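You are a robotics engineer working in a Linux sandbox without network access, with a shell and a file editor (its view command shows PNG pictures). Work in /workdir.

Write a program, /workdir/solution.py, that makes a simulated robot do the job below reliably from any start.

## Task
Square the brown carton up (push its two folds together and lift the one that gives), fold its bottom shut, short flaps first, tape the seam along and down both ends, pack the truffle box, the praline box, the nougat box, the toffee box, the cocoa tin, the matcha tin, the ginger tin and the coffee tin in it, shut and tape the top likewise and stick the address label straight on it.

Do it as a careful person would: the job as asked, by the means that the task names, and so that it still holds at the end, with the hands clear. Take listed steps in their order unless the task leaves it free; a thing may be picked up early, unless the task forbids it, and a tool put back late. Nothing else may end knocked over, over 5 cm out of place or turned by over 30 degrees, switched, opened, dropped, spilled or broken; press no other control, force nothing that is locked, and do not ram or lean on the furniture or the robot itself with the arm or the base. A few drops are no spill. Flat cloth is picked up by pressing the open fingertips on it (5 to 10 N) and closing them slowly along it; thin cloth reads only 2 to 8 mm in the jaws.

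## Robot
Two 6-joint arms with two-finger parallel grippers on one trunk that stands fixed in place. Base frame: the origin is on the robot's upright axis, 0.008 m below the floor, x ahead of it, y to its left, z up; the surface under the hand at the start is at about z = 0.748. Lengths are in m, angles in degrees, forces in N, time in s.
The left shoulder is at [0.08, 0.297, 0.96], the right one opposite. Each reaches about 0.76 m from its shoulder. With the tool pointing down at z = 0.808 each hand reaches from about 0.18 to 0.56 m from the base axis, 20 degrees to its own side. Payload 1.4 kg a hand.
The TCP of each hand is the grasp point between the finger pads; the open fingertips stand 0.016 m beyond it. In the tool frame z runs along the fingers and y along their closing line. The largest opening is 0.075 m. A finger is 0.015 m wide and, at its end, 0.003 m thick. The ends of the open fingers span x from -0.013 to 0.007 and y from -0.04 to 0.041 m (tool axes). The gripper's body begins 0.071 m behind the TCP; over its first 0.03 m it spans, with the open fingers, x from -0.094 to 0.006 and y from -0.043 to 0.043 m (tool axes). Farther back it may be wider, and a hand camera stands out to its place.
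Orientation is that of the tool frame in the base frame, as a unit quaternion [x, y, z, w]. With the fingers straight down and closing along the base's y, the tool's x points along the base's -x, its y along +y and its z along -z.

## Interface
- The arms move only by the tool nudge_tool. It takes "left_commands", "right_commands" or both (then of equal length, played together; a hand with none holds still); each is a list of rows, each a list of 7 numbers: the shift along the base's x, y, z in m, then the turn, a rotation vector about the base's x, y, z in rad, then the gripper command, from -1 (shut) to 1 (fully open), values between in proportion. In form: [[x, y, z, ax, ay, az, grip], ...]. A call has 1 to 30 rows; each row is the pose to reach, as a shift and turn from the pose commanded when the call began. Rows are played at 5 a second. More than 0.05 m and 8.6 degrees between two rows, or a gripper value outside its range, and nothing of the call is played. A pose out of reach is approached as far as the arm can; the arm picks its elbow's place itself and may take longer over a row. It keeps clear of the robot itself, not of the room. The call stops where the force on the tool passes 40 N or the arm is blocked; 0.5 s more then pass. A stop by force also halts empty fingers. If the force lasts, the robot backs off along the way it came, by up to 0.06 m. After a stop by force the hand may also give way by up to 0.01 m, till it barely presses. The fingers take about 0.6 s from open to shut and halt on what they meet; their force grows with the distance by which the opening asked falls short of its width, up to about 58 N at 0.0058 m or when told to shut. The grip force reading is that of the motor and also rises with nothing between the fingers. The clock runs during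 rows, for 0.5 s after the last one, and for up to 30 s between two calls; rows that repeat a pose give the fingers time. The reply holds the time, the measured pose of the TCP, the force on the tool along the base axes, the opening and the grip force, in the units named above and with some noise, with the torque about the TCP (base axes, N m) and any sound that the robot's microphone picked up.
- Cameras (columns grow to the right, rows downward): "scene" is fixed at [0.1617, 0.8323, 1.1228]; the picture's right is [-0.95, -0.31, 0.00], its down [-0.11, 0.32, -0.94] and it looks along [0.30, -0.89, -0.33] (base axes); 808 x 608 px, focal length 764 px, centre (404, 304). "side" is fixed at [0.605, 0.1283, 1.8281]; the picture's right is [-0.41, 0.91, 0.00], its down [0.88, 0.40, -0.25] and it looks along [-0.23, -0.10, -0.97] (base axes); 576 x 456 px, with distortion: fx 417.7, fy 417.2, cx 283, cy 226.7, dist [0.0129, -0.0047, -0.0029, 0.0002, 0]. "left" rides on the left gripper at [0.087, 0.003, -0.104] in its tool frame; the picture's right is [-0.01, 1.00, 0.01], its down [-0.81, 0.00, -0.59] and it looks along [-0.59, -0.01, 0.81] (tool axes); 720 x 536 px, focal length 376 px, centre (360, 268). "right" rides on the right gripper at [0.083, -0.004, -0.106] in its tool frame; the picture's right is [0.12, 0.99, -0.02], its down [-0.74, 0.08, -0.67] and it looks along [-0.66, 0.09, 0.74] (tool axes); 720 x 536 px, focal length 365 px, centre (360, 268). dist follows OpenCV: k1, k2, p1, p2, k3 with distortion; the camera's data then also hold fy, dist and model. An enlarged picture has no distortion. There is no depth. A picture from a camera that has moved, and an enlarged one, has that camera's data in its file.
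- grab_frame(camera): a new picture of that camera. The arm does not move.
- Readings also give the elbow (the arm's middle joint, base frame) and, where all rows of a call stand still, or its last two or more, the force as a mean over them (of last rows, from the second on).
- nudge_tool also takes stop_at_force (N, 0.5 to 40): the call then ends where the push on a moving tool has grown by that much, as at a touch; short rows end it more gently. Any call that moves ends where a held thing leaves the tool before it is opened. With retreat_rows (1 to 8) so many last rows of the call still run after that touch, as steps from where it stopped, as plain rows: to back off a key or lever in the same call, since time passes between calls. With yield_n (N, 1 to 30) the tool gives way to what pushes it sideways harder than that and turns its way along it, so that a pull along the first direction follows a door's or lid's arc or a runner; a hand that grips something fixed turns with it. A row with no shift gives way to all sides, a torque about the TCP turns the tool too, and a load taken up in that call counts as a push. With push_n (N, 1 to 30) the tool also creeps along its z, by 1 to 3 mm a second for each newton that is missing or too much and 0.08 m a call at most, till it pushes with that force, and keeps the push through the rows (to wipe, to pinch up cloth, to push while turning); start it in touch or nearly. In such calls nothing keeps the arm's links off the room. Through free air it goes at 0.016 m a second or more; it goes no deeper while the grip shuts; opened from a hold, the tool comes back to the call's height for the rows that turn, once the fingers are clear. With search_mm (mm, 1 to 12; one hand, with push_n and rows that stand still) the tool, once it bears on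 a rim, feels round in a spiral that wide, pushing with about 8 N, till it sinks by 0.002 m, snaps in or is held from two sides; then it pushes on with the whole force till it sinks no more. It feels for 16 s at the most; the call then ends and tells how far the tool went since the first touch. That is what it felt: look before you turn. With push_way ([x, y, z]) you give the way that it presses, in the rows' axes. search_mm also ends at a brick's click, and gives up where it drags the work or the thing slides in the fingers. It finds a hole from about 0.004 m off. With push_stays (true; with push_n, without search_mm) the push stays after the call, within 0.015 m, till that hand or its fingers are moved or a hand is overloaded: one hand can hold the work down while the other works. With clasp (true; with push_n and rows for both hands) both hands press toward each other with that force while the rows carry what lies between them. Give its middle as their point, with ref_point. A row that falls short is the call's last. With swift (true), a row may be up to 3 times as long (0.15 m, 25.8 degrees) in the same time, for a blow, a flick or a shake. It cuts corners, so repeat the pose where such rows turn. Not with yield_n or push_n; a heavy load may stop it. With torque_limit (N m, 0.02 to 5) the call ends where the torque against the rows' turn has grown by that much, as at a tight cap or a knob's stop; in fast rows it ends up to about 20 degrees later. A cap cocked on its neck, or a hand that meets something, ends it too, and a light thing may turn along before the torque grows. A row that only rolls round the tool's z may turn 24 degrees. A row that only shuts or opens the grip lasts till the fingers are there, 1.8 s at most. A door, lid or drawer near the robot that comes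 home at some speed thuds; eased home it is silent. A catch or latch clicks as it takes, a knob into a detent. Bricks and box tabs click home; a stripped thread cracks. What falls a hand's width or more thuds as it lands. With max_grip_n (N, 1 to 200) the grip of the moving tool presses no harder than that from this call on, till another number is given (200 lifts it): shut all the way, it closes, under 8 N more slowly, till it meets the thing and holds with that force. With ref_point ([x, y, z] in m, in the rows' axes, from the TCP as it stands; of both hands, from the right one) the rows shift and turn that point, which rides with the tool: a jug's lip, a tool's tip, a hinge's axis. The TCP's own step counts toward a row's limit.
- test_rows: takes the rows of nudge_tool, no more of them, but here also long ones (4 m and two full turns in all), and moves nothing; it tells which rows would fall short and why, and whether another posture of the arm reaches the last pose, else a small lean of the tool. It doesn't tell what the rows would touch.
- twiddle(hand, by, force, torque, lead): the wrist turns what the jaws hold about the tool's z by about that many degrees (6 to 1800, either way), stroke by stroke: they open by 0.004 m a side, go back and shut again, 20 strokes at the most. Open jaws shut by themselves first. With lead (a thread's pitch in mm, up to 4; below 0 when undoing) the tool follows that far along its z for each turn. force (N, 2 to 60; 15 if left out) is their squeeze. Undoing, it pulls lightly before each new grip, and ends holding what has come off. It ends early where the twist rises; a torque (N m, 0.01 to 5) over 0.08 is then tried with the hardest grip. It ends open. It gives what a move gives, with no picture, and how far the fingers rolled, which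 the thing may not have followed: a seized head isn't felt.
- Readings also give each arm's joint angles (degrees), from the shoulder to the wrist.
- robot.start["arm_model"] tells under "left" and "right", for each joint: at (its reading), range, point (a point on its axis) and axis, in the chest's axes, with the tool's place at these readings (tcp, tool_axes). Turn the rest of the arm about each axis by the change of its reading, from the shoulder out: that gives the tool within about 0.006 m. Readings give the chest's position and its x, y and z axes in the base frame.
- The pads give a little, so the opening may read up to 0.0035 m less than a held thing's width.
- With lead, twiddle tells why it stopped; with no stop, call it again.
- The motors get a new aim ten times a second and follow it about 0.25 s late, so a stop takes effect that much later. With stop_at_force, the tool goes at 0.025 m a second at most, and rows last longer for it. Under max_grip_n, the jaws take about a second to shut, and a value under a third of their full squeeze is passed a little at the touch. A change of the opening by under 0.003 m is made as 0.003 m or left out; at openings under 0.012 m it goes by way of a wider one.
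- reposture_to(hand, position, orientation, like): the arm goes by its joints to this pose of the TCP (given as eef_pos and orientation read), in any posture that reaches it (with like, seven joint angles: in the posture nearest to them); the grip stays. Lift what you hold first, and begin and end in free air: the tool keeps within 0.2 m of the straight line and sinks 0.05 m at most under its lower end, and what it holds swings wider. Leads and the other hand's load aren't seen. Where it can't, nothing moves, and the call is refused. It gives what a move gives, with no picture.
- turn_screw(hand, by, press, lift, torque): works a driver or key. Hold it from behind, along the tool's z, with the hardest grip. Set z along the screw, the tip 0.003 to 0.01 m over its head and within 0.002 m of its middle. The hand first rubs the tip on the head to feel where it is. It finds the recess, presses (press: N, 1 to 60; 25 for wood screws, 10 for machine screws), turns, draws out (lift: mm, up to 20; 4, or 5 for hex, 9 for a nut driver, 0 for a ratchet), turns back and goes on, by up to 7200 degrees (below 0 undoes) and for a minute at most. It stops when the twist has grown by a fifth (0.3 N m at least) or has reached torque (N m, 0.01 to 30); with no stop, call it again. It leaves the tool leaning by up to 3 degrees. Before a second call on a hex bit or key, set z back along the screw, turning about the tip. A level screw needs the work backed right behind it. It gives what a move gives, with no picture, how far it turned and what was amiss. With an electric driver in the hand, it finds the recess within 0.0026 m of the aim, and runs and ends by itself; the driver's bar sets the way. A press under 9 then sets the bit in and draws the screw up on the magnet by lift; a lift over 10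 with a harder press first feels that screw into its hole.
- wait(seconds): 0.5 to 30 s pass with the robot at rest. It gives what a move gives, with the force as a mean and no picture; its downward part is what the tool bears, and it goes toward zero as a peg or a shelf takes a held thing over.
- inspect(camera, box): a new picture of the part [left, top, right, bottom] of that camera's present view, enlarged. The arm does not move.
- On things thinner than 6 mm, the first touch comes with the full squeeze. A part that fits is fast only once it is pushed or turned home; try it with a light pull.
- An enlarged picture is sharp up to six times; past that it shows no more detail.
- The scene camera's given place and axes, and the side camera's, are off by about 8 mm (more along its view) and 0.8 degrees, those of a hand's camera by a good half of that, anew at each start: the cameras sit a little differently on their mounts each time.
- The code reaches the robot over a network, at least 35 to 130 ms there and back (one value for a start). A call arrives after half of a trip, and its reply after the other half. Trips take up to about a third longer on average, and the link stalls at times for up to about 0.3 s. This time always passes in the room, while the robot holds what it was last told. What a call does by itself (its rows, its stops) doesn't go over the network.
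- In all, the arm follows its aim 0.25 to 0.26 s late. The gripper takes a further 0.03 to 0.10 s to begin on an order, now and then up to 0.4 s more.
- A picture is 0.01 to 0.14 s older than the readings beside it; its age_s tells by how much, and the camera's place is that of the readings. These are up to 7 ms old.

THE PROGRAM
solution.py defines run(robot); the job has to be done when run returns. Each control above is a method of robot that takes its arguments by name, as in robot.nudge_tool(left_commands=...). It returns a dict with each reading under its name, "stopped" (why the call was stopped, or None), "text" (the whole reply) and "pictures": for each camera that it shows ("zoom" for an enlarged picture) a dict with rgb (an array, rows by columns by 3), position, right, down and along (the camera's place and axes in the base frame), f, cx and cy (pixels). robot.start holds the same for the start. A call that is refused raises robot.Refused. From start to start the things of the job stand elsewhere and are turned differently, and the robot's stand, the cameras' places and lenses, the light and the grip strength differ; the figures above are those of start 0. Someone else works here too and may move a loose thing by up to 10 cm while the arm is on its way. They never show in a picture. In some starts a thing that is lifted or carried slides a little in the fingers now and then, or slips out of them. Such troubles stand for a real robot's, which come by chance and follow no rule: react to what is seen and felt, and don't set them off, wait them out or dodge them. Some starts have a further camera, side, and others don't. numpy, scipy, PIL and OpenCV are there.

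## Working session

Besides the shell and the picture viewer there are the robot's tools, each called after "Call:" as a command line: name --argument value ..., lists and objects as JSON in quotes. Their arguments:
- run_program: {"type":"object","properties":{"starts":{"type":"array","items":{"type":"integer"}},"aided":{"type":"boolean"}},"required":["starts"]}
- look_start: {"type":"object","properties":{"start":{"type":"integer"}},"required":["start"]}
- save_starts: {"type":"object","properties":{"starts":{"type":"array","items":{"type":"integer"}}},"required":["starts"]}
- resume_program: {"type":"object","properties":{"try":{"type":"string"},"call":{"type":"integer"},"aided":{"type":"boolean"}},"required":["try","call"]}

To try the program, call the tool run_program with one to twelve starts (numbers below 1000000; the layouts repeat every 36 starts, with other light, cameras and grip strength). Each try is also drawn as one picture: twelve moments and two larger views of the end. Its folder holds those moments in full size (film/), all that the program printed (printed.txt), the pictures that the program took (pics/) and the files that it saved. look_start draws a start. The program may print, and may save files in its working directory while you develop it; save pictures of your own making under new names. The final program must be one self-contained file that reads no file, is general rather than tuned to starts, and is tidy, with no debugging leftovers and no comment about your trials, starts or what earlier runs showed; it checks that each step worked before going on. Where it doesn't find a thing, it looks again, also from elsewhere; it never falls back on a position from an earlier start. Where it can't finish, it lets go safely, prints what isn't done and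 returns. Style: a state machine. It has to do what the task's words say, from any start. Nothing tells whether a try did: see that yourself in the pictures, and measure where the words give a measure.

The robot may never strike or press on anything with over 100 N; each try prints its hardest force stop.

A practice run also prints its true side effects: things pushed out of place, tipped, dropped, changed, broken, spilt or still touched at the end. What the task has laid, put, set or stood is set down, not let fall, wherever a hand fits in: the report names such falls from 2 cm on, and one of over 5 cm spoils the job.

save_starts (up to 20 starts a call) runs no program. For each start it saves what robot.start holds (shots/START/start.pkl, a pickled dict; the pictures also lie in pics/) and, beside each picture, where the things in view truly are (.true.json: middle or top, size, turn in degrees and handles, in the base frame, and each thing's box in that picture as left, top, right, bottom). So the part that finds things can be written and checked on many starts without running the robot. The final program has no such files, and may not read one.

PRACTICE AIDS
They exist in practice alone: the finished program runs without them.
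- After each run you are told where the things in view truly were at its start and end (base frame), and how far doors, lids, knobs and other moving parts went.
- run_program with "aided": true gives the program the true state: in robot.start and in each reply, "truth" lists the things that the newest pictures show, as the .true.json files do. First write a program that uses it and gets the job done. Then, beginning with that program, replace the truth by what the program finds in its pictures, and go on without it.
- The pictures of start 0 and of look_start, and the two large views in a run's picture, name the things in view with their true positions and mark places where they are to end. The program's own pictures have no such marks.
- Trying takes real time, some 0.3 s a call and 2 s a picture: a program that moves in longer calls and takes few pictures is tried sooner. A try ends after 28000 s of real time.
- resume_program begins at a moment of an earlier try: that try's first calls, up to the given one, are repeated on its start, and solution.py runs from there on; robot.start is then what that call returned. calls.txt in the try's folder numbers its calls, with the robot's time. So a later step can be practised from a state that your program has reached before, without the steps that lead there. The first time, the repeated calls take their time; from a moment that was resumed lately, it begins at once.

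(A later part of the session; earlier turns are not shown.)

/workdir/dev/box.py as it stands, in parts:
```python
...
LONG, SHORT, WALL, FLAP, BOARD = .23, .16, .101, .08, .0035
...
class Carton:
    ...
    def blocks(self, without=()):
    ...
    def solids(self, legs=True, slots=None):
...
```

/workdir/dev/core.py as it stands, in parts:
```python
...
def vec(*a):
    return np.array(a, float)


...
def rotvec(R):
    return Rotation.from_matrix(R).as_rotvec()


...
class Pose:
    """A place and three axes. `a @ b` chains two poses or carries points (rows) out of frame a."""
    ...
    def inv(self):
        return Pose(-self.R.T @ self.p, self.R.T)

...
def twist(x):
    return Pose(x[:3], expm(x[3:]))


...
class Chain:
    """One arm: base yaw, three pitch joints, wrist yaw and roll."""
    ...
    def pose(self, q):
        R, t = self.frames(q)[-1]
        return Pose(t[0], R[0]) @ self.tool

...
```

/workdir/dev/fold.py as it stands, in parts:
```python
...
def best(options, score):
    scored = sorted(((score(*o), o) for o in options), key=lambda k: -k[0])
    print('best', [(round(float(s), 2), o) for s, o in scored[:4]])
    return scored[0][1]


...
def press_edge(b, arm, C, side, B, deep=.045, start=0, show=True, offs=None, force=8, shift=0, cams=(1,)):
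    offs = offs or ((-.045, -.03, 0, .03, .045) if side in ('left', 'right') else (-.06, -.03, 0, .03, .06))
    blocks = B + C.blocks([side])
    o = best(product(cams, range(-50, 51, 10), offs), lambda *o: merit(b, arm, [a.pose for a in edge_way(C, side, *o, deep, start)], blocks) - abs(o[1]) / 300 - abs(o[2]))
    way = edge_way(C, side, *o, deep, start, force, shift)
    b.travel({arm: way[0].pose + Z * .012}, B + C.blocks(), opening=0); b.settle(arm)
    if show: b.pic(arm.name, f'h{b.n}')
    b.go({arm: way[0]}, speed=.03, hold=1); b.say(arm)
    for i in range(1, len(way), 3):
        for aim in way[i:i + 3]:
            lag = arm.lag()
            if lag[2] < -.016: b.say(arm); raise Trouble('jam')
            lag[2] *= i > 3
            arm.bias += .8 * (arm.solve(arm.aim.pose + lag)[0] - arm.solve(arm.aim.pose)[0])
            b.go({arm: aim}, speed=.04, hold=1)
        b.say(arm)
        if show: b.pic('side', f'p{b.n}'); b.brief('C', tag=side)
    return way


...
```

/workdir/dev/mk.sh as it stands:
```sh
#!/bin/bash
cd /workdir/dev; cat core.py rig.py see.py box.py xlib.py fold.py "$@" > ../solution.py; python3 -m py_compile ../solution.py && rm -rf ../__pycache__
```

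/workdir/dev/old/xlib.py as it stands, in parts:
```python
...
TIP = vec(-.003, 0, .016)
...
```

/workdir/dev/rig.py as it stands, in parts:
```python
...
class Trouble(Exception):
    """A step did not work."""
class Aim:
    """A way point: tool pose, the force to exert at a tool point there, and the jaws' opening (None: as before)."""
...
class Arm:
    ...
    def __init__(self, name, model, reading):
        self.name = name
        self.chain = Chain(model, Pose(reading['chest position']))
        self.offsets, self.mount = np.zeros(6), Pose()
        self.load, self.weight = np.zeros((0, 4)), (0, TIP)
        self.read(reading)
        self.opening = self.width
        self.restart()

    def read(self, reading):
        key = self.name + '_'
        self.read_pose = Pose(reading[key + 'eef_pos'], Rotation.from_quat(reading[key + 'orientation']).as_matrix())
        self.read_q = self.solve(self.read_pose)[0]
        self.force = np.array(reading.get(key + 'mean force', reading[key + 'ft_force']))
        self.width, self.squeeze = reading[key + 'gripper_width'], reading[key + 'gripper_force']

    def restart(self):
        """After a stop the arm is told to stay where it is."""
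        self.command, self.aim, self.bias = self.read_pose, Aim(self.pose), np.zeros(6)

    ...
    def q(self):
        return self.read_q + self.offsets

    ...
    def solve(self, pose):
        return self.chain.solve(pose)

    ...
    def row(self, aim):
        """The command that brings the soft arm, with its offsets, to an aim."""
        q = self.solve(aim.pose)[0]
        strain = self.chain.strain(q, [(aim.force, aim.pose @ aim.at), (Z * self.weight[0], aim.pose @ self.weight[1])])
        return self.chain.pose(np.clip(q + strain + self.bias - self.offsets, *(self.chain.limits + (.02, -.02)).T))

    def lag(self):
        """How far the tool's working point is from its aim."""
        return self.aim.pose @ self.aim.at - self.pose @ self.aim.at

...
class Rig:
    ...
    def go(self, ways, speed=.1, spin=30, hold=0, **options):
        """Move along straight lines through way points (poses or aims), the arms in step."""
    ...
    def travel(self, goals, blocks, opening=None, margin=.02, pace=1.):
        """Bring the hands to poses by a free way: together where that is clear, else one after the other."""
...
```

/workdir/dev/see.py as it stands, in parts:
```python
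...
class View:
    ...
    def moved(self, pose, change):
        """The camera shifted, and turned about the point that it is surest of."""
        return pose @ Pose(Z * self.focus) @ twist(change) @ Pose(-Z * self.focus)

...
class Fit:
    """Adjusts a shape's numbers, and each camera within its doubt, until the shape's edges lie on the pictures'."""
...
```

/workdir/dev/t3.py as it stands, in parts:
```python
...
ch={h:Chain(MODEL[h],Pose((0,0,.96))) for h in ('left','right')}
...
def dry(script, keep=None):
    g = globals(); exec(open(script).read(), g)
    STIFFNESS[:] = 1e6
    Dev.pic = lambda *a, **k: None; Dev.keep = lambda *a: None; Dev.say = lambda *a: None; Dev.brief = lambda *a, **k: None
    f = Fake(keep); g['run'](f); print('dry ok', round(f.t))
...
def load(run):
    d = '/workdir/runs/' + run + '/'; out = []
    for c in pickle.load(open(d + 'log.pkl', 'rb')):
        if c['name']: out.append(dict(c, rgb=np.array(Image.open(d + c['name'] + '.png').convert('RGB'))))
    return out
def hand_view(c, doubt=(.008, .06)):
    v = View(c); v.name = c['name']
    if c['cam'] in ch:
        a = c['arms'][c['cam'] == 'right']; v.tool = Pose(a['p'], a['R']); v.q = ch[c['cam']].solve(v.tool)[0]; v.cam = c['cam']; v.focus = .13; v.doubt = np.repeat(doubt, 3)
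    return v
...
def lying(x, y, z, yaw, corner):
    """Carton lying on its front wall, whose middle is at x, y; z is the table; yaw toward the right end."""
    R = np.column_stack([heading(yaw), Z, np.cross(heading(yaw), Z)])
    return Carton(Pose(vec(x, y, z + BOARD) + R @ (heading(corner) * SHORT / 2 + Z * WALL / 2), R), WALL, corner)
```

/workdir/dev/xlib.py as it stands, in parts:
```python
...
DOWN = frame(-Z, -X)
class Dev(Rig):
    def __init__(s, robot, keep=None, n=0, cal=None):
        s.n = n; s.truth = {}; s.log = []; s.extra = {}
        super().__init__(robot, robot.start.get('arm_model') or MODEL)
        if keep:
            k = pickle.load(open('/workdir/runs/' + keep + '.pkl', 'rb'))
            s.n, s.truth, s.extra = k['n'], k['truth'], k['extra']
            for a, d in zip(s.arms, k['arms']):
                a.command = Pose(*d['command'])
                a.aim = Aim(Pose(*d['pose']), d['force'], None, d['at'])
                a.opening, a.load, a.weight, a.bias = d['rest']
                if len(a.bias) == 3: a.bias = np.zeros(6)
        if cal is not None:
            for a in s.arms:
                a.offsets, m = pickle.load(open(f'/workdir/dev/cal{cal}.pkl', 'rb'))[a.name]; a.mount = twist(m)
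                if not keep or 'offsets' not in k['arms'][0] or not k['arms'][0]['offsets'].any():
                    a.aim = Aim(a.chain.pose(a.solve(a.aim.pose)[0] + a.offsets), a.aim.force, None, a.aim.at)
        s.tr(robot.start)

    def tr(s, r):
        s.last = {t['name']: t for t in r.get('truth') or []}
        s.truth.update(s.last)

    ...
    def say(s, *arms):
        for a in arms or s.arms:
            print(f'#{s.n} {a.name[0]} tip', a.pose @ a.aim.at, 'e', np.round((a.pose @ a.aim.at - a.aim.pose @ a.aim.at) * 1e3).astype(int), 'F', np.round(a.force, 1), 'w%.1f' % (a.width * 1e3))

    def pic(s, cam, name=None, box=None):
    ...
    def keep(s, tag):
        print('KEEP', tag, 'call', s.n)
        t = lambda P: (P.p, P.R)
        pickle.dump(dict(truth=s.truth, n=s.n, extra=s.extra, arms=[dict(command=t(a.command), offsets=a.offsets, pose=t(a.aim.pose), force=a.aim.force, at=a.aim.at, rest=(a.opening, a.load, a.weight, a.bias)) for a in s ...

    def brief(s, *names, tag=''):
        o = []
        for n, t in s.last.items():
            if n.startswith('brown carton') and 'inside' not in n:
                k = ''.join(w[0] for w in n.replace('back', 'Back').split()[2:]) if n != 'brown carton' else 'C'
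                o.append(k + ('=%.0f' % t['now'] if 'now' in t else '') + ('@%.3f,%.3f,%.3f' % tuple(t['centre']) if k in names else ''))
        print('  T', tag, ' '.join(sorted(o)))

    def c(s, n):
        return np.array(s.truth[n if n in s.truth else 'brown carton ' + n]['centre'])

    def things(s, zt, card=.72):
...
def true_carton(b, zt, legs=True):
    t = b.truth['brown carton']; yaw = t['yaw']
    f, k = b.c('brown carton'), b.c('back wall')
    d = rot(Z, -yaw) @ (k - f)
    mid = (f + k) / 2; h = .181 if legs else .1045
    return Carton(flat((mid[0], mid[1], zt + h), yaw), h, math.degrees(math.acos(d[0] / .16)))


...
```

```bash
cd /workdir/dev; for f in t3.py t4.py t5.py q v.sh grid.py crop.py; do echo "### $f"; cat $f; done; ls old; ls ../runs/045_start0 ../runs/046_start0 ../runs/045_start6
```

```text
### t3.py
exec(open('core.py').read()+open('rig.py').read()+open('see.py').read()+open('box.py').read()+open('xlib.py').read()+open('fold.py').read())
ch={h:Chain(MODEL[h],Pose((0,0,.96))) for h in ('left','right')}
def chk(h,pose,blocks,w=0):
    q,m=ch[h].solve(pose); c,r=ch[h].balls(q,hand_balls(w))
    return int(m), int(1e3*min((b.distance(c[0])-r).min() for b in blocks))
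def both(pl,pr,wl=0,wr=0):
    return int(1e3*gap_between(ch['left'].balls(ch['left'].solve(pl)[0],hand_balls(wl)),ch['right'].balls(ch['right'].solve(pr)[0],hand_balls(wr)))[0])
class Fake:
    """Ideal robot for dry runs."""
    class Refused(Exception): pass
    def __init__(s, keep=None, start=None):
        s.start = dict(pickle.load(open('/workdir/shots/0/start.pkl', 'rb'))) if start is None else start
        s.P = {h: Pose(s.start[h+'_eef_pos'], Rotation.from_quat(s.start[h+'_orientation']).as_matrix()) for h in ch}; s.w = {h: .075 for h in ch}; s.t = 0
        if keep:
            k = pickle.load(open('/workdir/runs/' + keep + '.pkl', 'rb'))
            for h, d in zip(ch, k['arms']): s.P[h] = Pose(*d['command']); s.w[h] = d['rest'][0]
        s.start.update(s.reply())
    def reply(s):
        r = dict(stopped=None, text='time', time=s.t)
        for h in ch:
            q = np.zeros(7); q[Chain.USED] = ch[h].solve(s.P[h])[0]
            r.update({h+'_eef_pos': s.P[h].p, h+'_orientation': Rotation.from_matrix(s.P[h].R).as_quat(), h+'_joint angles': np.degrees(q), h+'_ft_force': np.zeros(3), h+'_gripper_width': s.w[h], h+'_gripper_force': 0})
        return r
    def nudge_tool(s, **k):
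        n = 0
        for h in ch:
            if h+'_commands' in k:
                c = k[h+'_commands'][-1]; n = len(k[h+'_commands'])
                s.P[h] = Pose(s.P[h].p + c[:3], expm(c[3:6]) @ s.P[h].R); s.w[h] = (c[6]+1)/2*.075
        s.t += n*.2+.7
        return s.reply()
def dry(script, keep=None):
    g = globals(); exec(open(script).read(), g)
    STIFFNESS[:] = 1e6
    Dev.pic = lambda *a, **k: None; Dev.keep = lambda *a: None; Dev.say = lambda *a: None; Dev.brief = lambda *a, **k: None
    f = Fake(keep); g['run'](f); print('dry ok', round(f.t))
def project(c, P):
    Q = (np.atleast_2d(P) - c['position']) @ np.array([c[k] for k in ('right', 'down', 'along')]).T
    return Q[:, :2] / Q[:, 2:] * c['f'] + [c['cx'], c['cy']]
def draw_carton(img, c, C, col=(0, 255, 0)):
    for side, f in C.folds.items():
        h = C.hinge(side)[2]
        for F, z in ((C.flap(side, f), FLAP), (C.flap(side, 0), -WALL)):
            P = F @ np.array([(BOARD / 2, -h, 0), (BOARD / 2, h, 0), (BOARD / 2, h, z), (BOARD / 2, -h, z)])
            cv2.polylines(img, [np.round(project(c, P) * 4).astype(np.int32)], True, col, 1, cv2.LINE_AA, 2)
def load(run):
    d = '/workdir/runs/' + run + '/'; out = []
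    for c in pickle.load(open(d + 'log.pkl', 'rb')):
        if c['name']: out.append(dict(c, rgb=np.array(Image.open(d + c['name'] + '.png').convert('RGB'))))
    return out
def hand_view(c, doubt=(.008, .06)):
    v = View(c); v.name = c['name']
    if c['cam'] in ch:
        a = c['arms'][c['cam'] == 'right']; v.tool = Pose(a['p'], a['R']); v.q = ch[c['cam']].solve(v.tool)[0]; v.cam = c['cam']; v.focus = .13; v.doubt = np.repeat(doubt, 3)
    return v
def show(fit, cols=3, w=560, which=None, path='/tmp/g.png'):
    ims = []
    for k, (v, px, nm, off, pl) in enumerate(sum([f.found for f in fit], []) if isinstance(fit, list) else fit.found):
        if which is not None and k not in which: continue
        im = np.clip(v.rgb[:, :, ::-1], 0, 255).astype(np.uint8); s = w / im.shape[1]; im = cv2.resize(im, None, fx=s, fy=s, interpolation=cv2.INTER_AREA)
        for p, o, t in zip((px + .5) * s - .5, off, pl):
            cv2.circle(im, tuple(np.round(p * 8).astype(int).tolist()), 9, (0, 255, 0) if t > .4 and abs(o) < 1.5 else (0, 0, 255) if t > .4 else (255, 0, 0), -1, cv2.LINE_AA, 3)
        cv2.putText(im, getattr(v, 'name', ''), (3, 14), 0, .5, (0, 255, 255), 1); ims.append(im)
    h = max(i.shape[0] for i in ims); ims = [np.pad(i, ((0, h - i.shape[0]), (0, 0), (0, 0))) for i in ims]
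    ims += [ims[0] * 0] * (-len(ims) % cols)
    cv2.imwrite(path, np.vstack([np.hstack(ims[i:i + cols]) for i in range(0, len(ims), cols)]))
def lying(x, y, z, yaw, corner):
    """Carton lying on its front wall, whose middle is at x, y; z is the table; yaw toward the right end."""
    R = np.column_stack([heading(yaw), Z, np.cross(heading(yaw), Z)])
    return Carton(Pose(vec(x, y, z + BOARD) + R @ (heading(corner) * SHORT / 2 + Z * WALL / 2), R), WALL, corner)
### t4.py
from t3 import *
def sol(C,d):
    out=[]
    for side,fold in C.folds.items():
        half,short=C.hinge(side)[2],int(side in('left','right'))
        wall,h,cut=C.flap(side,0),WALL-2*BOARD*short,d[short]
        ext=d[2]*short; fl=FLAP+d[3+short]
        out+=[Solid(wall,oblong(0,BOARD,-half-ext,half+ext),-h,0,BROWN),Solid(wall,oblong(0,BOARD,cut-half,half-cut),0,fl,BROWN),
              Solid(wall@Pose((0,0,-h),rot(X,180)),oblong(0,BOARD,cut-half,half-cut),0,fl,BROWN)]
    return out
for run in ('045_start6','045_start0'):
    L=[c for c in load(run) if c['cam'] in ch]; t=[c['truth']['brown carton'] for c in L if 'brown carton' in c['truth']][0]
    mk=lambda cor: lying(*t['centre'][:2],t['centre'][2]-BOARD/2,t['yaw'],cor)
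    V=[hand_view(c,(.012,.08)) for c in L]
    f=Fit(lambda x:sol(mk(x[5]),x),[.0043,.0043,0,0,0,2],[1e-5]*6,V)
    print(f.x,f.error,f.share)
    print([round(float((pl*(abs(o)<1.5)).mean()),2) for _,_,_,o,pl in f.found])
    print([round(float(np.sqrt((pl*(abs(o)<1.5)*o*o).sum()/(pl*(abs(o)<1.5)).sum())),2) for _,_,_,o,pl in f.found])
    pickle.dump([(c['cam'],v.q,(v.tool.p,v.tool.R),(v.pose.p,v.pose.R),(p.p,p.R),float((k[4]*(abs(k[3])<1.5)).mean())) for c,v,p,k in zip(L,V,f.poses,f.found)],open(f'/tmp/{run}.pkl','wb'))
### t5.py
from t3 import *
from scipy.optimize import least_squares
def tw(x): return Pose(x[:3],expm(x[3:]))
def gravity(c,q):
    T,P,A=c.joints(q); m=[(2,(P[1]+P[2])/2,1.4),(3,(P[2]+P[3])/2,1.0),(5,P[4],.8),(6,T@vec(-.03,0,-.1),.7)]
    return np.array([sum(np.dot(A[j],np.cross(p-P[j],-Z*w*9.81)) for n,p,w in m if j<n) for j in range(6)])
for run in ('045_start6','045_start0'):
  D=pickle.load(open(f'/tmp/{run}.pkl','rb'))
  for h in ch:
    d=[k for k in D if k[0]==h]
    if len(d)<10: continue
    Q=np.array([ch[h].solve(Pose(*k[2]))[0] for k in d]); G=np.array([gravity(ch[h],q) for q in Q]); dQ=np.sign(np.diff(Q,axis=0,prepend=Q[:1]))
    for name,use in (('tool',''),('off','o'),('off+flex','of'),('off+sign','os'),('off+gain','og'),('off+back','ob'),('all','ofgb')):
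        def res(x,raw=False):
            r=[]
            for k,q,g,s in zip(d,Q,G,dQ):
                M=Pose(*k[2]).inv()@Pose(*k[3])
                dq=x[12:18]*('o' in use)+x[18:24]*g*('f' in use)+x[24:30]*np.tanh(g*10)*('s' in use)+x[30:36]*(q-Q.mean(0))*('g' in use)+x[36:42]*s*('b' in use)
                T=tw(x[:6]*[1,1,1,0,0,1])@ch[h].pose(q+dq)@tw(x[6:12]); S=Pose(*k[4])@M.inv()
                r.append(np.r_[(T.p-S.p)*1e3,np.degrees(rotvec(T.R@S.R.T))])
            if raw: return np.array(r)
            return np.r_[(np.array(r)*[1,1,1,3,3,3]).ravel(),x[:6]/[.001,.001,.002,1,1,.005],x[6:]*10]
        x=least_squares(res,np.zeros(42),loss='soft_l1').x; r=res(x,True)
        print(run,h,name,'rms',np.round(np.sqrt((r**2).mean(0)),2))
        if name in('off','all','off+flex'): print('    world',np.round(x[:3]*1e3,1),round(np.degrees(x[5]),1),'tool',np.round(x[6:9]*1e3,1),np.round(np.degrees(x[9:12]),1),'off',np.round(np.degrees(x[12:18]),1),'flex',np.round(np.degrees(x[18:24]),2),'gain',np.round(x[30:36],3),'back',np.round(np.degrees(x[36:42]),2))
### q
#!/bin/bash
cd /workdir/dev; python3 -
### v.sh
#!/bin/bash
cd /workdir/runs; cd $(ls -d * | tail -1); c=$1; w=$2; shift; shift; python3 ../../dev/grid.py $c $w $(for f in "$@"; do echo $f.png; done) 2>/dev/null
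### grid.py
import sys, cv2, numpy as np
# usage: grid.py cols width files...   -> /tmp/g.png
cols,w=int(sys.argv[1]),int(sys.argv[2]); ims=[]
for f in sys.argv[3:]:
    im=cv2.imread(f)
    if im is None: print('missing',f); continue
    h=int(w*0.75); s=min(w/im.shape[1],h/im.shape[0]); im=cv2.resize(im,None,fx=s,fy=s,interpolation=cv2.INTER_AREA)
    g=np.mean(im)
    if g<95: im=(255*(im/255.)**0.75).astype(np.uint8)
    c=np.zeros((h,w,3),np.uint8); c[:im.shape[0],:im.shape[1]]=im[:h,:w]
    cv2.putText(c,f.split('/')[-1][:-4],(4,16),0,.55,(0,255,255),1,cv2.LINE_AA); ims.append(c)
while len(ims)%cols: ims.append(np.zeros_like(ims[0]))
cv2.imwrite('/tmp/g.png',np.vstack([np.hstack(ims[i:i+cols]) for i in range(0,len(ims),cols)]))
### crop.py
import sys,glob
from PIL import Image, ImageDraw
d=sorted(glob.glob('/workdir/runs/*'))[-1]
cols,sc=int(sys.argv[1]),float(sys.argv[2]); box=tuple(map(int,sys.argv[3].split(',')))
ims=[]
for n in sys.argv[4:]:
    im=Image.open(f'{d}/{n}.png').convert('RGB').crop(box); im=im.resize((int(im.width*sc),int(im.height*sc)),Image.LANCZOS); ImageDraw.Draw(im).text((3,3),n,fill=(255,0,0)); ims.append(im)
w,h=ims[0].size; G=Image.new('RGB',(w*cols,h*((len(ims)+cols-1)//cols)))
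for i,im in enumerate(ims): G.paste(im,(i%cols*w,i//cols*h))
G.save('/tmp/g.png')
core.py
e1.py
e10.py
e11.py
e12.py
e13.py
e14.py
e2.py
e3.py
e4.py
e5.py
e6.py
e7.py
e8.py
e9.py
xlib.py
../runs/045_start0:
calls.txt
film
film.png
left0.png
left1.png
left10.png
left11.png
left12.png
left13.png
left14.png
left15.png
left16.png
left17.png
left18.png
left19.png
left2.png
left20.png
left3.png
left4.png
left5.png
left6.png
left7.png
left8.png
left9.png
log.pkl
pics
printed.txt
right0.png
right1.png
right2.png
solution.py

../runs/045_start6:
calls.txt
film
film.png
left0.png
left1.png
left10.png
left11.png
left12.png
left13.png
left14.png
left15.png
left16.png
left17.png
left18.png
left19.png
left2.png
left20.png
left3.png
left4.png
left5.png
left6.png
left7.png
left8.png
left9.png
log.pkl
pics
printed.txt
right0.png
right1.png
right10.png
right11.png
right12.png
right13.png
right14.png
right15.png
right16.png
right17.png
right18.png
right19.png
right2.png
right20.png
right3.png
right4.png
right5.png
right6.png
right7.png
right8.png
right9.png
scene.png
side.png
solution.py

../runs/046_start0:
calls.txt
film
film.png
log.pkl
pics
printed.txt
right0.png
right1.png
right10.png
right11.png
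right12.png
right13.png
right14.png
right15.png
right2.png
right3.png
right4.png
right5.png
right6.png
right7.png
right8.png
right9.png
solution.py
```

```bash
cd /workdir/dev; cat > t6.py <<'EOF'
from t3 import *
import sys, time
def calib(runs, fixed=True, pick=None):
    L=[c for r in runs for c in load(r) if c['cam'] in ch]
    if pick: L=[c for i,c in enumerate(L) if i in pick]
    t=[c['truth']['brown carton'] for c in L if 'brown carton' in c['truth']][0]
    V=[hand_view(c,(.0015,.005)) for c in L]
    for v in V: v.M=v.tool.inv()@v.pose
    def cams(x):
        out=[]
        for v in V:
            o=x[4:16] if v.cam=='left' else x[16:28]
            out.append(ch[v.cam].pose(v.q+o[:6])@v.M@twist(o[6:]))
        return out
    g=np.r_[t['centre'][:2],t['centre'][2]-BOARD/2,t['yaw'],np.zeros(24)]
    one=np.r_[np.radians([1,.7,.7,2,2,3]),[.004]*3,[.007]*3]
    d=np.r_[[1e-5]*3+[1e-3] if fixed else [.02,.02,.01,3],one,one]
    t0=time.time()
    f=Fit(lambda x:lying(*x[:4],2).solids(),g,d,V,cameras=cams,step=14)
    print(len(V),'views %.1fs'%(time.time()-t0),'share %.2f'%f.share,'carton err',np.round((f.x-g)[:4],4))
    for h,s in (('left',4),('right',16)):
        print(h,'off',np.round(np.degrees(f.x[s:s+6]),2),'+-',np.round(np.degrees(f.error[s:s+6]),2),'\n     mount',np.round(f.x[s+6:s+9]*1e3,1),np.round(np.degrees(f.x[s+9:s+12]),2),'+-',np.round(f.error[s+6:s+9]*1e3,1),np.round(np.degrees(f.error[s+9:s+12]),2))
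    return f,V
if __name__=='__main__':
  for n,runs in ((0,['045_start0','046_start0']),(6,['045_start6'])):
    f,V=calib(runs)
    out={}
    for h,s in (('left',4),('right',16)):
        out[h]=(f.x[s:s+6],f.x[s+6:s+12])
    pickle.dump(out,open(f'cal{n}.pkl','wb'))
    calib(runs,False)
EOF
python3 t6.py
```

```text
40 views 4.8s share 0.59 carton err [-0. -0. -0. -0.]
left off [ 0.67  0.79 -0.07 -2.14 -0.45 -0.3 ] +- [0.1  0.27 0.35 0.29 0.11 0.42] 
     mount [ 1.7 -0.5 -8.6] [ 0.16 -0.07 -0.09] +- [1.5 1.  0.9] [0.14 0.25 0.33]
right off [-0.37  0.28 -0.6   2.08  0.53 -1.15] +- [0.11 0.27 0.31 0.26 0.11 0.42] 
     mount [-5.8 -4.1  5.9] [ 0.22 -0.46 -0.27] +- [1.4 1.2 0.9] [0.16 0.28 0.31]
40 views 4.6s share 0.68 carton err [ 0.0036 -0.0105 -0.0003 -1.2571]
left off [ 1.29  0.3  -0.07 -2.49 -0.58 -0.98] +- [0.16 0.26 0.35 0.33 0.11 0.43] 
     mount [ 1.1 -3.1 -2.3] [0.24 0.03 0.01] +- [1.3 1.  1.3] [0.13 0.25 0.33]
right off [-1.64  0.43 -0.13  1.9   0.54 -1.04] +- [0.19 0.28 0.37 0.35 0.1  0.44] 
     mount [-5.6 -2.7  2.7] [ 0.12 -0.48 -0.29] +- [1.4 1.3 1.3] [0.15 0.28 0.31]
42 views 4.9s share 0.60 carton err [-0.  0.  0. -0.]
left off [ 0.42  0.33 -0.18  1.23  2.39 -5.41] +- [0.1  0.26 0.35 0.28 0.11 0.42] 
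     mount [-0.8 -4.  11.2] [ 0.3  -0.11  0.07] +- [1.3 1.2 0.9] [0.17 0.25 0.34]
right off [-0.58  0.08  0.01  1.67  1.06  1.81] +- [0.09 0.25 0.33 0.27 0.1  0.41] 
     mount [ 0.6 -0.3 13.4] [-0.19 -0.27 -0.22] +- [1.3 1.  0.8] [0.13 0.27 0.32]
42 views 4.8s share 0.67 carton err [-0.0101  0.0031  0.0006  0.213 ]
left off [ 0.73  0.5   0.14  1.6   2.31 -4.82] +- [0.18 0.28 0.35 0.31 0.1  0.44] 
     mount [-1.7 -1.2  6.4] [ 0.21 -0.05  0.13] +- [1.3 1.2 1.2] [0.16 0.25 0.33]
right off [0.38 0.25 0.23 1.82 1.16 2.46] +- [0.19 0.28 0.35 0.33 0.1  0.44] 
     mount [0.5 2.3 8.7] [-0.17 -0.14 -0.09] +- [1.2 1.  1.2] [0.13 0.27 0.32]
```

```bash
cd /workdir/dev; cat > t6.py <<'EOF'
from t3 import *
import sys, time
def calib(runs, fixed=True, pick=None, base=(1e-5,1e-5), own=(.0015,.005), tool=1e-5):
    L=[c for r in runs for c in load(r) if c['cam'] in ch]
    if pick: L=[c for i,c in enumerate(L) if i in pick]
    t=[c['truth']['brown carton'] for c in L if 'brown carton' in c['truth']][0]
    V=[hand_view(c,own) for c in L]
    for v in V: v.M=v.tool.inv()@v.pose
    def cams(x):
        out=[]
        for v in V:
            o=x[4:22] if v.cam=='left' else x[22:40]
            b=Pose(ch[v.cam].base)
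            out.append(b@twist(o[12:])@b.inv()@ch[v.cam].pose(v.q+o[:6])@v.M@twist(o[6:12]))
        return out
    g=np.r_[t['centre'][:2],t['centre'][2]-BOARD/2,t['yaw'],np.zeros(36)]
    one=np.r_[np.radians([1,.7,.7,2,2,3]),[.004]*3,[.007]*3,[base[0]]*3,[base[1]]*2,1e-5]
    d=np.r_[[1e-5]*3+[1e-3] if fixed else [.02,.02,.01,3],one,one]
    t0=time.time()
    f=Fit(lambda x:lying(*x[:4],2).solids(),g,d,V,cameras=cams,step=14)
    print(len(V),'views %.1fs'%(time.time()-t0),'share %.2f'%f.share,'carton err',np.round((f.x-g)[:4],4), t['centre'],t['yaw'])
    for h,s in (('left',4),('right',22)):
        print(h,'off',np.round(np.degrees(f.x[s:s+6]),2),'mount',np.round(f.x[s+6:s+9]*1e3,1),np.round(np.degrees(f.x[s+9:s+12]),2),'base',np.round(f.x[s+12:s+15]*1e3,1),np.round(np.degrees(f.x[s+15:s+17]),2))
    r=np.array([np.r_[((v.moved(c,np.zeros(6)))@(Z*.13)-p@(Z*.13))*1e3,np.degrees(rotvec(c.R@p.R.T))] for v,c,p in zip(V,cams(f.x),f.poses)])
    print('  own rms',np.round(np.sqrt((r**2).mean(0)),2))
    return f,V
if __name__=='__main__':
  for n,runs in ((0,['045_start0','046_start0']),(6,['045_start6'])):
    calib(runs,True,base=(.01,.01),own=(.003,.008))
    calib(runs,True,base=(.01,1e-5),own=(.003,.008))
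    calib(runs,False,own=(.003,.008))
EOF
python3 t6.py; ./q <<'EOF'
from t3 import *
L=load('045_start0')
for k,v in L[0]['truth'].items(): print(k,v)
EOF
```

```text
40 views 6.0s share 0.73 carton err [ 0. -0.  0.  0.] [0.387, 0.045, 0.749] -89.0
left off [ 0.36  0.27 -0.08 -2.56 -0.54 -0.52] mount [ 0.4 -2.7 -1.4] [0.38 0.04 0.03] base [-9.5  5.  -0.2] [ 0.32 -0.43]
right off [-0.18  0.36 -0.09  1.85  0.53 -0.87] mount [-6.1 -2.1  1.6] [ 0.15 -0.39 -0.19] base [ 4.4  2.  -2. ] [-0.1  -0.25]
  own rms [0.64 0.63 0.61 0.11 0.1  0.11]
40 views 5.9s share 0.72 carton err [ 0. -0.  0. -0.] [0.387, 0.045, 0.749] -89.0
left off [ 0.11  0.26 -0.1  -2.54 -0.45 -0.92] mount [ 0.2 -2.9 -1.4] [0.34 0.08 0.07] base [-10.4   3.9   0.4] [ 0. -0.]
right off [-0.23  0.32 -0.09  1.84  0.59 -0.98] mount [-6.  -2.1  1.8] [ 0.17 -0.41 -0.2 ] base [ 4.3  2.1 -1. ] [-0. -0.]
  own rms [0.75 0.69 0.69 0.11 0.11 0.11]
40 views 5.8s share 0.72 carton err [ 0.0042 -0.01    0.0005 -1.2813] [0.387, 0.045, 0.749] -89.0
left off [ 1.3   0.21 -0.08 -2.46 -0.48 -1.  ] mount [ 0.3 -2.5 -2.4] [0.33 0.09 0.08] base [-0.  0.  0.] [ 0. -0.]
right off [-1.59  0.36 -0.08  1.76  0.61 -1.05] mount [-5.9 -2.4  2.2] [ 0.15 -0.42 -0.22] base [ 0. -0. -0.] [-0. -0.]
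  own rms [0.79 0.73 0.72 0.11 0.11 0.12]
42 views 6.1s share 0.72 carton err [-0.  0.  0.  0.] [0.475, 0.042, 0.732] -93.0
left off [ 0.7   0.4   0.26  1.58  2.31 -4.92] mount [-2.9 -2.   5.7] [0.08 0.06 0.23] base [ 8.6 -5.2 -3.1] [ 0.23 -0.46]
right off [-0.02  0.28  0.1   1.99  1.15  2.39] mount [1.4 3.1 7.9] [-0.15 -0.25 -0.19] base [ 7.4  0.9 -4.4] [-0.05 -0.36]
  own rms [0.77 0.61 0.47 0.07 0.09 0.09]
42 views 6.4s share 0.72 carton err [-0.  0.  0.  0.] [0.475, 0.042, 0.732] -93.0
left off [ 0.49  0.32  0.21  1.62  2.43 -5.28] mount [-2.6 -2.1  5.7] [0.1  0.06 0.23] base [ 8.  -6.4 -1.9] [ 0. -0.]
right off [-0.17  0.1   0.11  1.96  1.22  2.17] mount [1.3 3.  7.8] [-0.15 -0.25 -0.2 ] base [ 7.   1.8 -3.1] [-0. -0.]
  own rms [0.83 0.73 0.51 0.09 0.1  0.1 ]
42 views 6.3s share 0.72 carton err [-0.0092  0.0032  0.0015  0.179 ] [0.475, 0.042, 0.732] -93.0
left off [ 0.76  0.33  0.18  1.59  2.41 -4.94] mount [-2.1 -1.8  6.6] [ 0.18 -0.02  0.16] base [-0. -0.  0.] [ 0. -0.]
right off [0.4  0.23 0.15 1.82 1.22 2.54] mount [1.3 2.5 8.7] [-0.13 -0.2  -0.15] base [ 0.  0. -0.] [-0. -0.]
  own rms [0.86 0.75 0.47 0.09 0.1  0.1 ]
brown carton {'name': 'brown carton', 'centre': [0.387, 0.045, 0.749], 'size': [0.23, 0.101, 0.004], 'yaw': -89.0, 'tilt': 0, 'foot_top_z': [0.748, 0.751]}
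truffle box {'name': 'truffle box', 'centre': [0.423, 0.257, 0.766], 'size': [0.046, 0.046, 0.036], 'yaw': -152.0, 'tilt': 0, 'foot_top_z': [0.748, 0.784]}
brown carton inside {'name': 'brown carton inside', 'top': [0.343, 0.044, 0.831], 'size': [0.218, 0.148], 'yaw': -89.0}
praline box {'name': 'praline box', 'centre': [0.328, 0.382, 0.766], 'size': [0.046, 0.046, 0.036], 'yaw': 79.0, 'tilt': 0, 'foot_top_z': [0.748, 0.784]}
nougat box {'name': 'nougat box', 'centre': [0.602, 0.26, 0.766], 'size': [0.046, 0.046, 0.036], 'yaw': 83.0, 'tilt': 0, 'foot_top_z': [0.748, 0.784]}
toffee box {'name': 'toffee box', 'centre': [0.51, 0.197, 0.766], 'size': [0.046, 0.046, 0.036], 'yaw': -107.0, 'tilt': 0, 'foot_top_z': [0.748, 0.784]}
cocoa tin {'name': 'cocoa tin', 'centre': [0.322, 0.272, 0.766], 'size': [0.047, 0.047, 0.037], 'yaw': 84.0, 'tilt': 0, 'foot_top_z': [0.748, 0.785]}
matcha tin {'name': 'matcha tin', 'centre': [0.476, 0.336, 0.766], 'size': [0.047, 0.047, 0.037], 'yaw': -6.0, 'tilt': 0, 'foot_top_z': [0.748, 0.785]}
ginger tin {'name': 'ginger tin', 'centre': [0.392, 0.38, 0.766], 'size': [0.047, 0.047, 0.037], 'yaw': 173.0, 'tilt': 0, 'foot_top_z': [0.748, 0.785]}
coffee tin {'name': 'coffee tin', 'centre': [0.311, 0.206, 0.766], 'size': [0.047, 0.047, 0.037], 'yaw': 79.0, 'tilt': 0, 'foot_top_z': [0.748, 0.785]}
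address label {'name': 'address label', 'centre': [0.366, -0.559, 0.823], 'size': [0.065, 0.1, 0.0], 'yaw': -68.0, 'tilt': 0, 'foot_top_z': [0.822, 0.824]}
brown carton left top flap {'name': 'brown carton left top flap', 'centre': [0.474, 0.082, 0.756], 'handles': [[0.506, 0.083, 0.756]], 'moves': 'turns', 'axis': [-0.02, 1.0, -0.03], 'pivot': [0.433, 0.081, 0.756], 'now': 0.0, 'shut_open': [90.0, 0.0]}
brown carton left wall {'name': 'brown carton left wall', 'centre': [0.387, 0.08, 0.756], 'moves': 'turns', 'axis': [-1.0, -0.02, 0.0], 'pivot': [0.389, 0.0, 0.757], 'now': 2.0, 'shut_open': [90.0, 0.0]}
brown carton front top flap {'name': 'brown carton front top flap', 'centre': [0.479, 0.047, 0.749], 'handles': [[0.511, 0.048, 0.749]], 'moves': 'turns', 'axis': [0.02, -1.0, 0.0], 'pivot': [0.438, 0.046, 0.749], 'now': 0.0, 'shut_open': [90.0, 0.0]}
label feeder {'name': 'label feeder', 'centre': [0.396, -0.546, 0.785], 'size': [0.12, 0.118, 0.075], 'yaw': -68.0, 'tilt': 0, 'foot_top_z': [0.748, 0.823]}
brown carton left bottom flap {'name': 'brown carton left bottom flap', 'centre': [0.299, 0.078, 0.756], 'handles': [[0.268, 0.051, 0.757]], 'moves': 'turns', 'axis': [0.02, -1.0, 0.03], 'pivot': [0.34, 0.079, 0.756], 'now': 0.0, 'shut_open': [90.0, 0.0]}
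```

```bash
cd /workdir/dev; python3 - <<'EOF'
import re
s=open('rig.py').read()
s=s.replace("""        self.name = name
        self.chain = Chain(model, Pose(reading['chest position']))
        self.offsets, self.mount = np.zeros(6), Pose()
        self.load, self.weight = np.zeros((0, 4)), (0, TIP)
        self.read(reading)
        self.opening = self.width
        self.restart()
""","""        self.name, self.model, self.chest = name, model, Pose(reading['chest position'])
        self.chain = self.nominal = Chain(model, self.chest)
        self.errors = np.zeros(15)
        self.load, self.weight = np.zeros((0, 4)), (0, TIP)
        self.read(reading)
        self.opening = self.width
        self.restart()

    def calibrate(self, errors):
        \"\"\"Take these errors into account: six joint offsets, the base's shift, the camera's shift and turn.\"\"\"
        q = self.solve(self.aim.pose)[0] + errors[:6] - self.errors[:6]
        self.errors, self.chain = errors, Chain(self.model, self.chest + errors[6:9])
        self.aim = Aim(self.chain.pose(q), self.aim.force, None, self.aim.at)
""")
s=s.replace("self.read_q = self.solve(self.read_pose)[0]","self.read_q = self.nominal.solve(self.read_pose)[0]")
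s=s.replace("return self.read_q + self.offsets","return self.read_q + self.errors[:6]")
s=s.replace("return self.chain.pose(np.clip(q + strain + self.bias - self.offsets,","return self.nominal.pose(np.clip(q + strain + self.bias - self.errors[:6],")
open('rig.py','w').write(s)
s=open('xlib.py').read()
a=s.index("        if cal is not None:"); b=s.index("        s.tr(robot.start)")
s=s[:a]+"""        if cal is not None:
            for i, a in enumerate(s.arms):
                aim = a.aim
                a.calibrate(pickle.load(open(f'/workdir/dev/cal{cal}.pkl', 'rb'))[a.name])
                if keep and np.any(k['arms'][i].get('errors', 0)): a.aim = aim
"""+s[b:]
s=s.replace("offsets=a.offsets,","errors=a.errors,")
open('xlib.py','w').write(s)
EOF
cat > t6.py <<'EOF'
from t3 import *
import sys, time
def calib(runs, fixed=True, pick=None, base=.007, own=(.002,.005)):
    L=[c for r in runs for c in load(r) if c['cam'] in ch]
    if pick: L=[c for i,c in enumerate(L) if i in pick]
    t=[c['truth']['brown carton'] for c in L if 'brown carton' in c['truth']][0]
    V=[hand_view(c,own) for c in L]
    for v in V: v.M=v.tool.inv()@v.pose
    def cams(x):
        out=[]
        for v in V:
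            o=x[4:19] if v.cam=='left' else x[19:34]
            out.append(ch[v.cam].pose(v.q+o[:6])@v.M@twist(o[9:])+o[6:9])
        return out
    g=np.r_[t['centre'][:2],t['centre'][2]-BOARD/2,t['yaw'],np.zeros(30)]
    one=np.r_[np.radians([1,.7,.7,2,2,3]),[base]*3,[.004]*3,[.007]*3]
    d=np.r_[[1e-5]*3+[1e-3] if fixed else [.02,.02,.01,3],one,one]
    t0=time.time()
    f=Fit(lambda x:lying(*x[:4],2).solids(),g,d,V,cameras=cams,step=14)
    print(len(V),'views %.1fs'%(time.time()-t0),'share %.2f'%f.share,'carton err',np.round((f.x-g)[:4],4), t['centre'],t['yaw'])
    for h,s in (('left',4),('right',19)):
        print(h,'off',np.round(np.degrees(f.x[s:s+6]),2),'base',np.round(f.x[s+6:s+9]*1e3,1),'mount',np.round(f.x[s+9:s+12]*1e3,1),np.round(np.degrees(f.x[s+12:s+15]),2))
    return f,V
if __name__=='__main__':
  for n,runs in ((0,['045_start0','046_start0']),(6,['045_start6'])):
    f,V=calib(runs)
    pickle.dump({'left':f.x[4:19],'right':f.x[19:34]},open(f'cal{n}.pkl','wb'))
EOF
python3 t6.py
```

```text
40 views 5.5s share 0.70 carton err [ 0. -0. -0. -0.] [0.387, 0.045, 0.749] -89.0
left off [ 0.11  0.35 -0.01 -2.63 -0.53 -0.91] base [-9.5  3.9  1.2] mount [ 0.8 -3.1 -1.7] [0.28 0.04 0.02]
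right off [-0.26  0.36 -0.19  1.97  0.55 -0.98] base [ 4.6  2.3 -1. ] mount [-6.1 -2.2  2. ] [ 0.16 -0.43 -0.23]
42 views 5.8s share 0.69 carton err [-0.  0.  0. -0.] [0.475, 0.042, 0.732] -93.0
left off [ 0.44  0.48  0.11  1.65  2.39 -5.24] base [ 7.7 -6.3 -0.8] mount [-2.4 -2.5  6.2] [0.07 0.05 0.22]
right off [-0.19  0.13  0.09  1.99  1.2   2.15] base [ 6.9  1.6 -2.4] mount [0.9 2.6 8.4] [-0.17 -0.22 -0.17]
```

```bash
cd /workdir/dev; python3 - <<'EOF'
s=open('fold.py').read()
s=s.replace("""    b.go({arm: way[0]}, speed=.03, hold=1); b.say(arm)
""","""    b.go({arm: Aim(way[0].pose, -Z * 2)}, speed=.03, hold=1); b.say(arm)
    if arm.lag()[2] > .004: raise Trouble('missed')
""")
open('fold.py','w').write(s)
EOF
cat > e14.py <<'EOF'

def run(robot):
    b=Dev(robot,'043_start0/left',cal=0); L,R=b.arms; zt=.748
    B=b.things(zt); b.go({R:R.aim.pose+vec(-.0,-.05,0)})
    b.pic('side','a'); b.brief('C',tag='free'); C=true_carton(b,zt); C.folds.update(right=95,left=95)
    for arm,side,start in ((L,'front',0),(L,'back',0)):
        way=press_edge(b,arm,C,side,B,deep=-.003,start=start,shift=.001,force=10,cams=(1,))
        b.pic('scene',side+'d'); b.brief('C')
        arm.bias*=0; b.go({arm:[way[-1].pose+Z*.09]},speed=.04); C.folds[side]=45
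        b.travel({arm:Pose((.26,.3,.99),DOWN)},B+C.blocks())
        b.pic('side',side); b.brief('C',tag='rest'); folds=C.folds; C=true_carton(b,zt); C.folds=folds
        b.keep(side)
EOF
./mk.sh e14.py; ./q <<'EOF'
from t3 import *
dry('e14.py','043_start0/left')
EOF
```

```text
best [(0.16, (1, 20, -0.06)), (0.14, (1, 20, -0.03)), (0.13, (1, 30, -0.06)), (0.09, (1, 40, -0.06))]
best [(-0.93, (1, -20, 0.03)), (-0.95, (1, -30, 0)), (-0.96, (1, -20, 0.06)), (-0.98, (1, -30, -0.03))]
dry ok 53
```

```bash
cd /workdir/dev; python3 - <<'EOF'
s=open('fold.py').read()
s=s.replace("""    blocks = B + C.blocks([side])
    o = best(product(cams""","""    blocks = B + C.blocks([side] + ['front'] * (side == 'back'))
    o = best(product(cams""")
open('fold.py','w').write(s)
EOF
./mk.sh e14.py; ./q <<'EOF'
from t3 import *
dry('e14.py','043_start0/left')
EOF
```

```text
best [(0.16, (1, 20, -0.06)), (0.14, (1, 20, -0.03)), (0.13, (1, 30, -0.06)), (0.09, (1, 40, -0.06))]
best [(1.08, (1, -30, 0)), (1.06, (1, -40, 0)), (1.05, (1, -50, 0)), (0.8, (1, -30, 0.03))]
dry ok 53
```

Call:
resume_program --try "043_start0" --call 204 --aided true

```text
start 0: the program ran to its end; ended at 351 s after 51 calls; force stops 0; side effects: none; picture: runs/047_start0/film.png
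truly, at the start (base frame, m): brown carton middle [0.387, 0.045, 0.749], turned -89.0 degrees; truffle box middle [0.423, 0.257, 0.766], turned -152.0 degrees; brown carton inside top [0.343, 0.044, 0.831], turned -89.0 degrees; praline box middle [0.328, 0.382, 0.766], turned 79.0 degrees; nougat box middle [0.602, 0.26, 0.766], turned 83.0 degrees; toffee box middle [0.51, 0.197, 0.766], turned -107.0 degrees; cocoa tin middle [0.322, 0.272, 0.766], turned 84.0 degrees; matcha tin middle [0.476, 0.336, 0.766], turned -6.0 degrees; ginger tin middle [0.392, 0.38, 0.766], turned 173.0 degrees; coffee tin middle [0.311, 0.206, 0.766], turned 79.0 degrees; address label middle [0.366, -0.559, 0.823], turned -68.0 degrees; brown carton back bottom flap middle [0.3, -0.117, 0.759], turned to 0.0 degrees (shut 90.0, open 0.0); brown carton front bottom flap middle [0.296, 0.043, 0.749], turned to 0.0 degrees (shut 90.0, open 0.0); brown carton left bottom flap middle [0.299, 0.078, 0.756], turned to 0.0 degrees (shut 90.0, open 0.0); brown carton back wall middle [0.391, -0.115, 0.759], turned to 178.0 degrees (shut 90.0, open 0.0); brown carton left wall middle [0.387, 0.08, 0.756], turned to 2.0 degrees (shut 90.0, open 0.0)
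truly, at the end (base frame, m): brown carton middle [0.357, -0.155, 0.879], turned -42.0 degrees; truffle box middle [0.423, 0.257, 0.766], turned -152.0 degrees; brown carton inside top [0.412, -0.095, 0.924], turned -42.0 degrees; praline box middle [0.328, 0.382, 0.766], turned 79.0 degrees; nougat box middle [0.602, 0.26, 0.766], turned 83.0 degrees; toffee box middle [0.51, 0.197, 0.766], turned -107.0 degrees; cocoa tin middle [0.322, 0.272, 0.766], turned 84.0 degrees; matcha tin middle [0.476, 0.336, 0.766], turned -6.0 degrees; ginger tin middle [0.392, 0.38, 0.766], turned 173.0 degrees; coffee tin middle [0.311, 0.206, 0.766], turned 79.0 degrees; address label middle [0.366, -0.559, 0.823], turned -68.0 degrees; red tape gun middle [0.37, -0.36, 0.777], turned -11.0 degrees; label feeder middle [0.396, -0.546, 0.785], turned -68.0 degrees; brown carton front bottom flap middle [0.377, -0.133, 0.957], turned to 47.6 degrees (shut 90.0, open 0.0); brown carton front top flap middle [0.358, -0.154, 0.788], turned to 2.2 degrees (shut 90.0, open 0.0); brown carton right bottom flap middle [0.472, -0.147, 0.921], turned to 97.4 degrees (shut 90.0, open 0.0)
truly, parts that move: brown carton back bottom flap turns from 90 (shut) to 0 (open) degrees: 0 at the start, -1.4 to 46.1 on the way, 20.5 at the end; brown carton front bottom flap turns from 90 (shut) to 0 (open) degrees: 0 at the start, -0.7 to 87.4 on the way, 47.6 at the end; brown carton left bottom flap turns from 90 (shut) to 0 (open) degrees: 0 at the start, 0 to 97.5 on the way, 93.1 at the end; brown carton back wall turns from 90 (shut) to 0 (open) degrees: 178 at the start, 90.6 to 178 on the way, 92.4 at the end; brown carton left wall turns from 90 (shut) to 0 (open) degrees: 2 at the start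, 2 to 89.5 on the way, 87.6 at the end; brown carton front top flap turns from 90 (shut) to 0 (open) degrees: 0.2 at the start, 0.2 to 2.2 on the way, 2.2 at the end; brown carton right bottom flap turns from 90 (shut) to 0 (open) degrees: 97.6 at the start, 97.4 to 97.6 on the way, 97.4 at the end
  T free C@0.382,-0.129,0.879 fbf=-1 ftf=0 rbf=98
best [(0.16, (1, 20, -0.06)), (0.14, (1, 20, -0.03)), (0.13, (1, 30, -0.06)), (0.09, (1, 40, -0.06))]
#211 l tip [ 0.3371 -0.0857  1.0104] e [-1  3  1] F [-4.5  4.9 -0.7] w0.0
#214 l tip [ 0.3509 -0.0711  1.0072] e [-7 -4  3] F [-1.6 -0.3 11.7] w0.0
  T front Bbf=-0 C@0.383,-0.128,0.879 fbf=11 lbf=98 lw=88 rbf=98
#218 l tip [ 0.3882 -0.0393  0.9785] e [ 7  4 -2] F [ 0.7 -2.1  7.1] w0.0
  T front Bbf=-0 C@0.387,-0.131,0.879 fbf=53 lbf=93 lw=90 rbf=98
#222 l tip [ 0.3851 -0.0421  0.946 ] e [4 2 1] F [2.3 0.8 4. ] w0.0
  T front Bbf=-0 Bw=92 C@0.378,-0.140,0.878 fbf=79 lbf=93 lw=88
#225 l tip [ 0.3795 -0.0466  0.934 ] e [-1 -3  2] F [ 2.2 -0.8  6.4] w0.0
  T front Bbf=-1 Bw=92 C@0.373,-0.146,0.879 fbf=87 lbf=93 lw=88
  T  Bbf=-1 Bw=92 C@0.373,-0.146,0.879 fbf=87 lbf=93 lw=88
  T rest C@0.374,-0.137,0.879 fbf=48 ftf=1 lw=88
KEEP front call 230
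best [(1.05, (1, -30, 0)), (1.04, (1, -40, 0)), (1.03, (1, -50, 0)), (0.82, (1, -40, -0.03))]
#236 l tip [ 0.4952 -0.0284  1.0092] e [2 0 0] F [-2.   1.2  2.1] w0.0
#239 l tip [ 0.478  -0.0426  1.0057] e [6 6 1] F [ 1.6  1.8 10.3] w0.0
  T back Bbf=10 Bw=92 C@0.374,-0.139,0.879 fbf=48 lbf=93 rbf=97
#243 l tip [ 0.4459 -0.0756  0.9851] e [-2 -3  4] F [1.1 0.1 5.8] w0.0
  T back Bbf=46 Bw=92 C@0.373,-0.140,0.879 fbf=48 lbf=93 rbf=97
#247 l tip [ 0.4459 -0.0715  0.9392] e [-3  0 -6] F [-3.1  2.8 -0.3] w0.0
  T back Bbf=21 Bw=92 C@0.364,-0.152,0.879 fbf=53 lbf=93 rbf=97
#250 l tip [ 0.4506 -0.0725  0.9351] e [ 2 -1  3] F [ 1.7 -0.3  2.4] w0.0
  T back Bbf=21 Bw=92 C@0.364,-0.155,0.879 fbf=56 lbf=93 rbf=97
  T  Bbf=21 Bw=92 C@0.364,-0.155,0.879 fbf=56 lbf=93 rbf=97
  T rest C@0.357,-0.155,0.879 fbf=48 ftf=2 rbf=97
KEEP back call 255
```

```bash
cd /workdir/runs/047_start0; ls; cd ../../dev; ./v.sh 3 560 $(cd ../runs/047_start0; ls h23*.png p24*.png p25*.png backd.png back.png | sed 's/.png//')
```

```text
a.png
back.pkl
back.png
backd.png
calls.txt
film
film.png
front.pkl
front.png
frontd.png
h209.png
h234.png
log.pkl
p214.png
p218.png
p222.png
p225.png
p239.png
p243.png
p247.png
p250.png
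pics
printed.txt
solution.py
```

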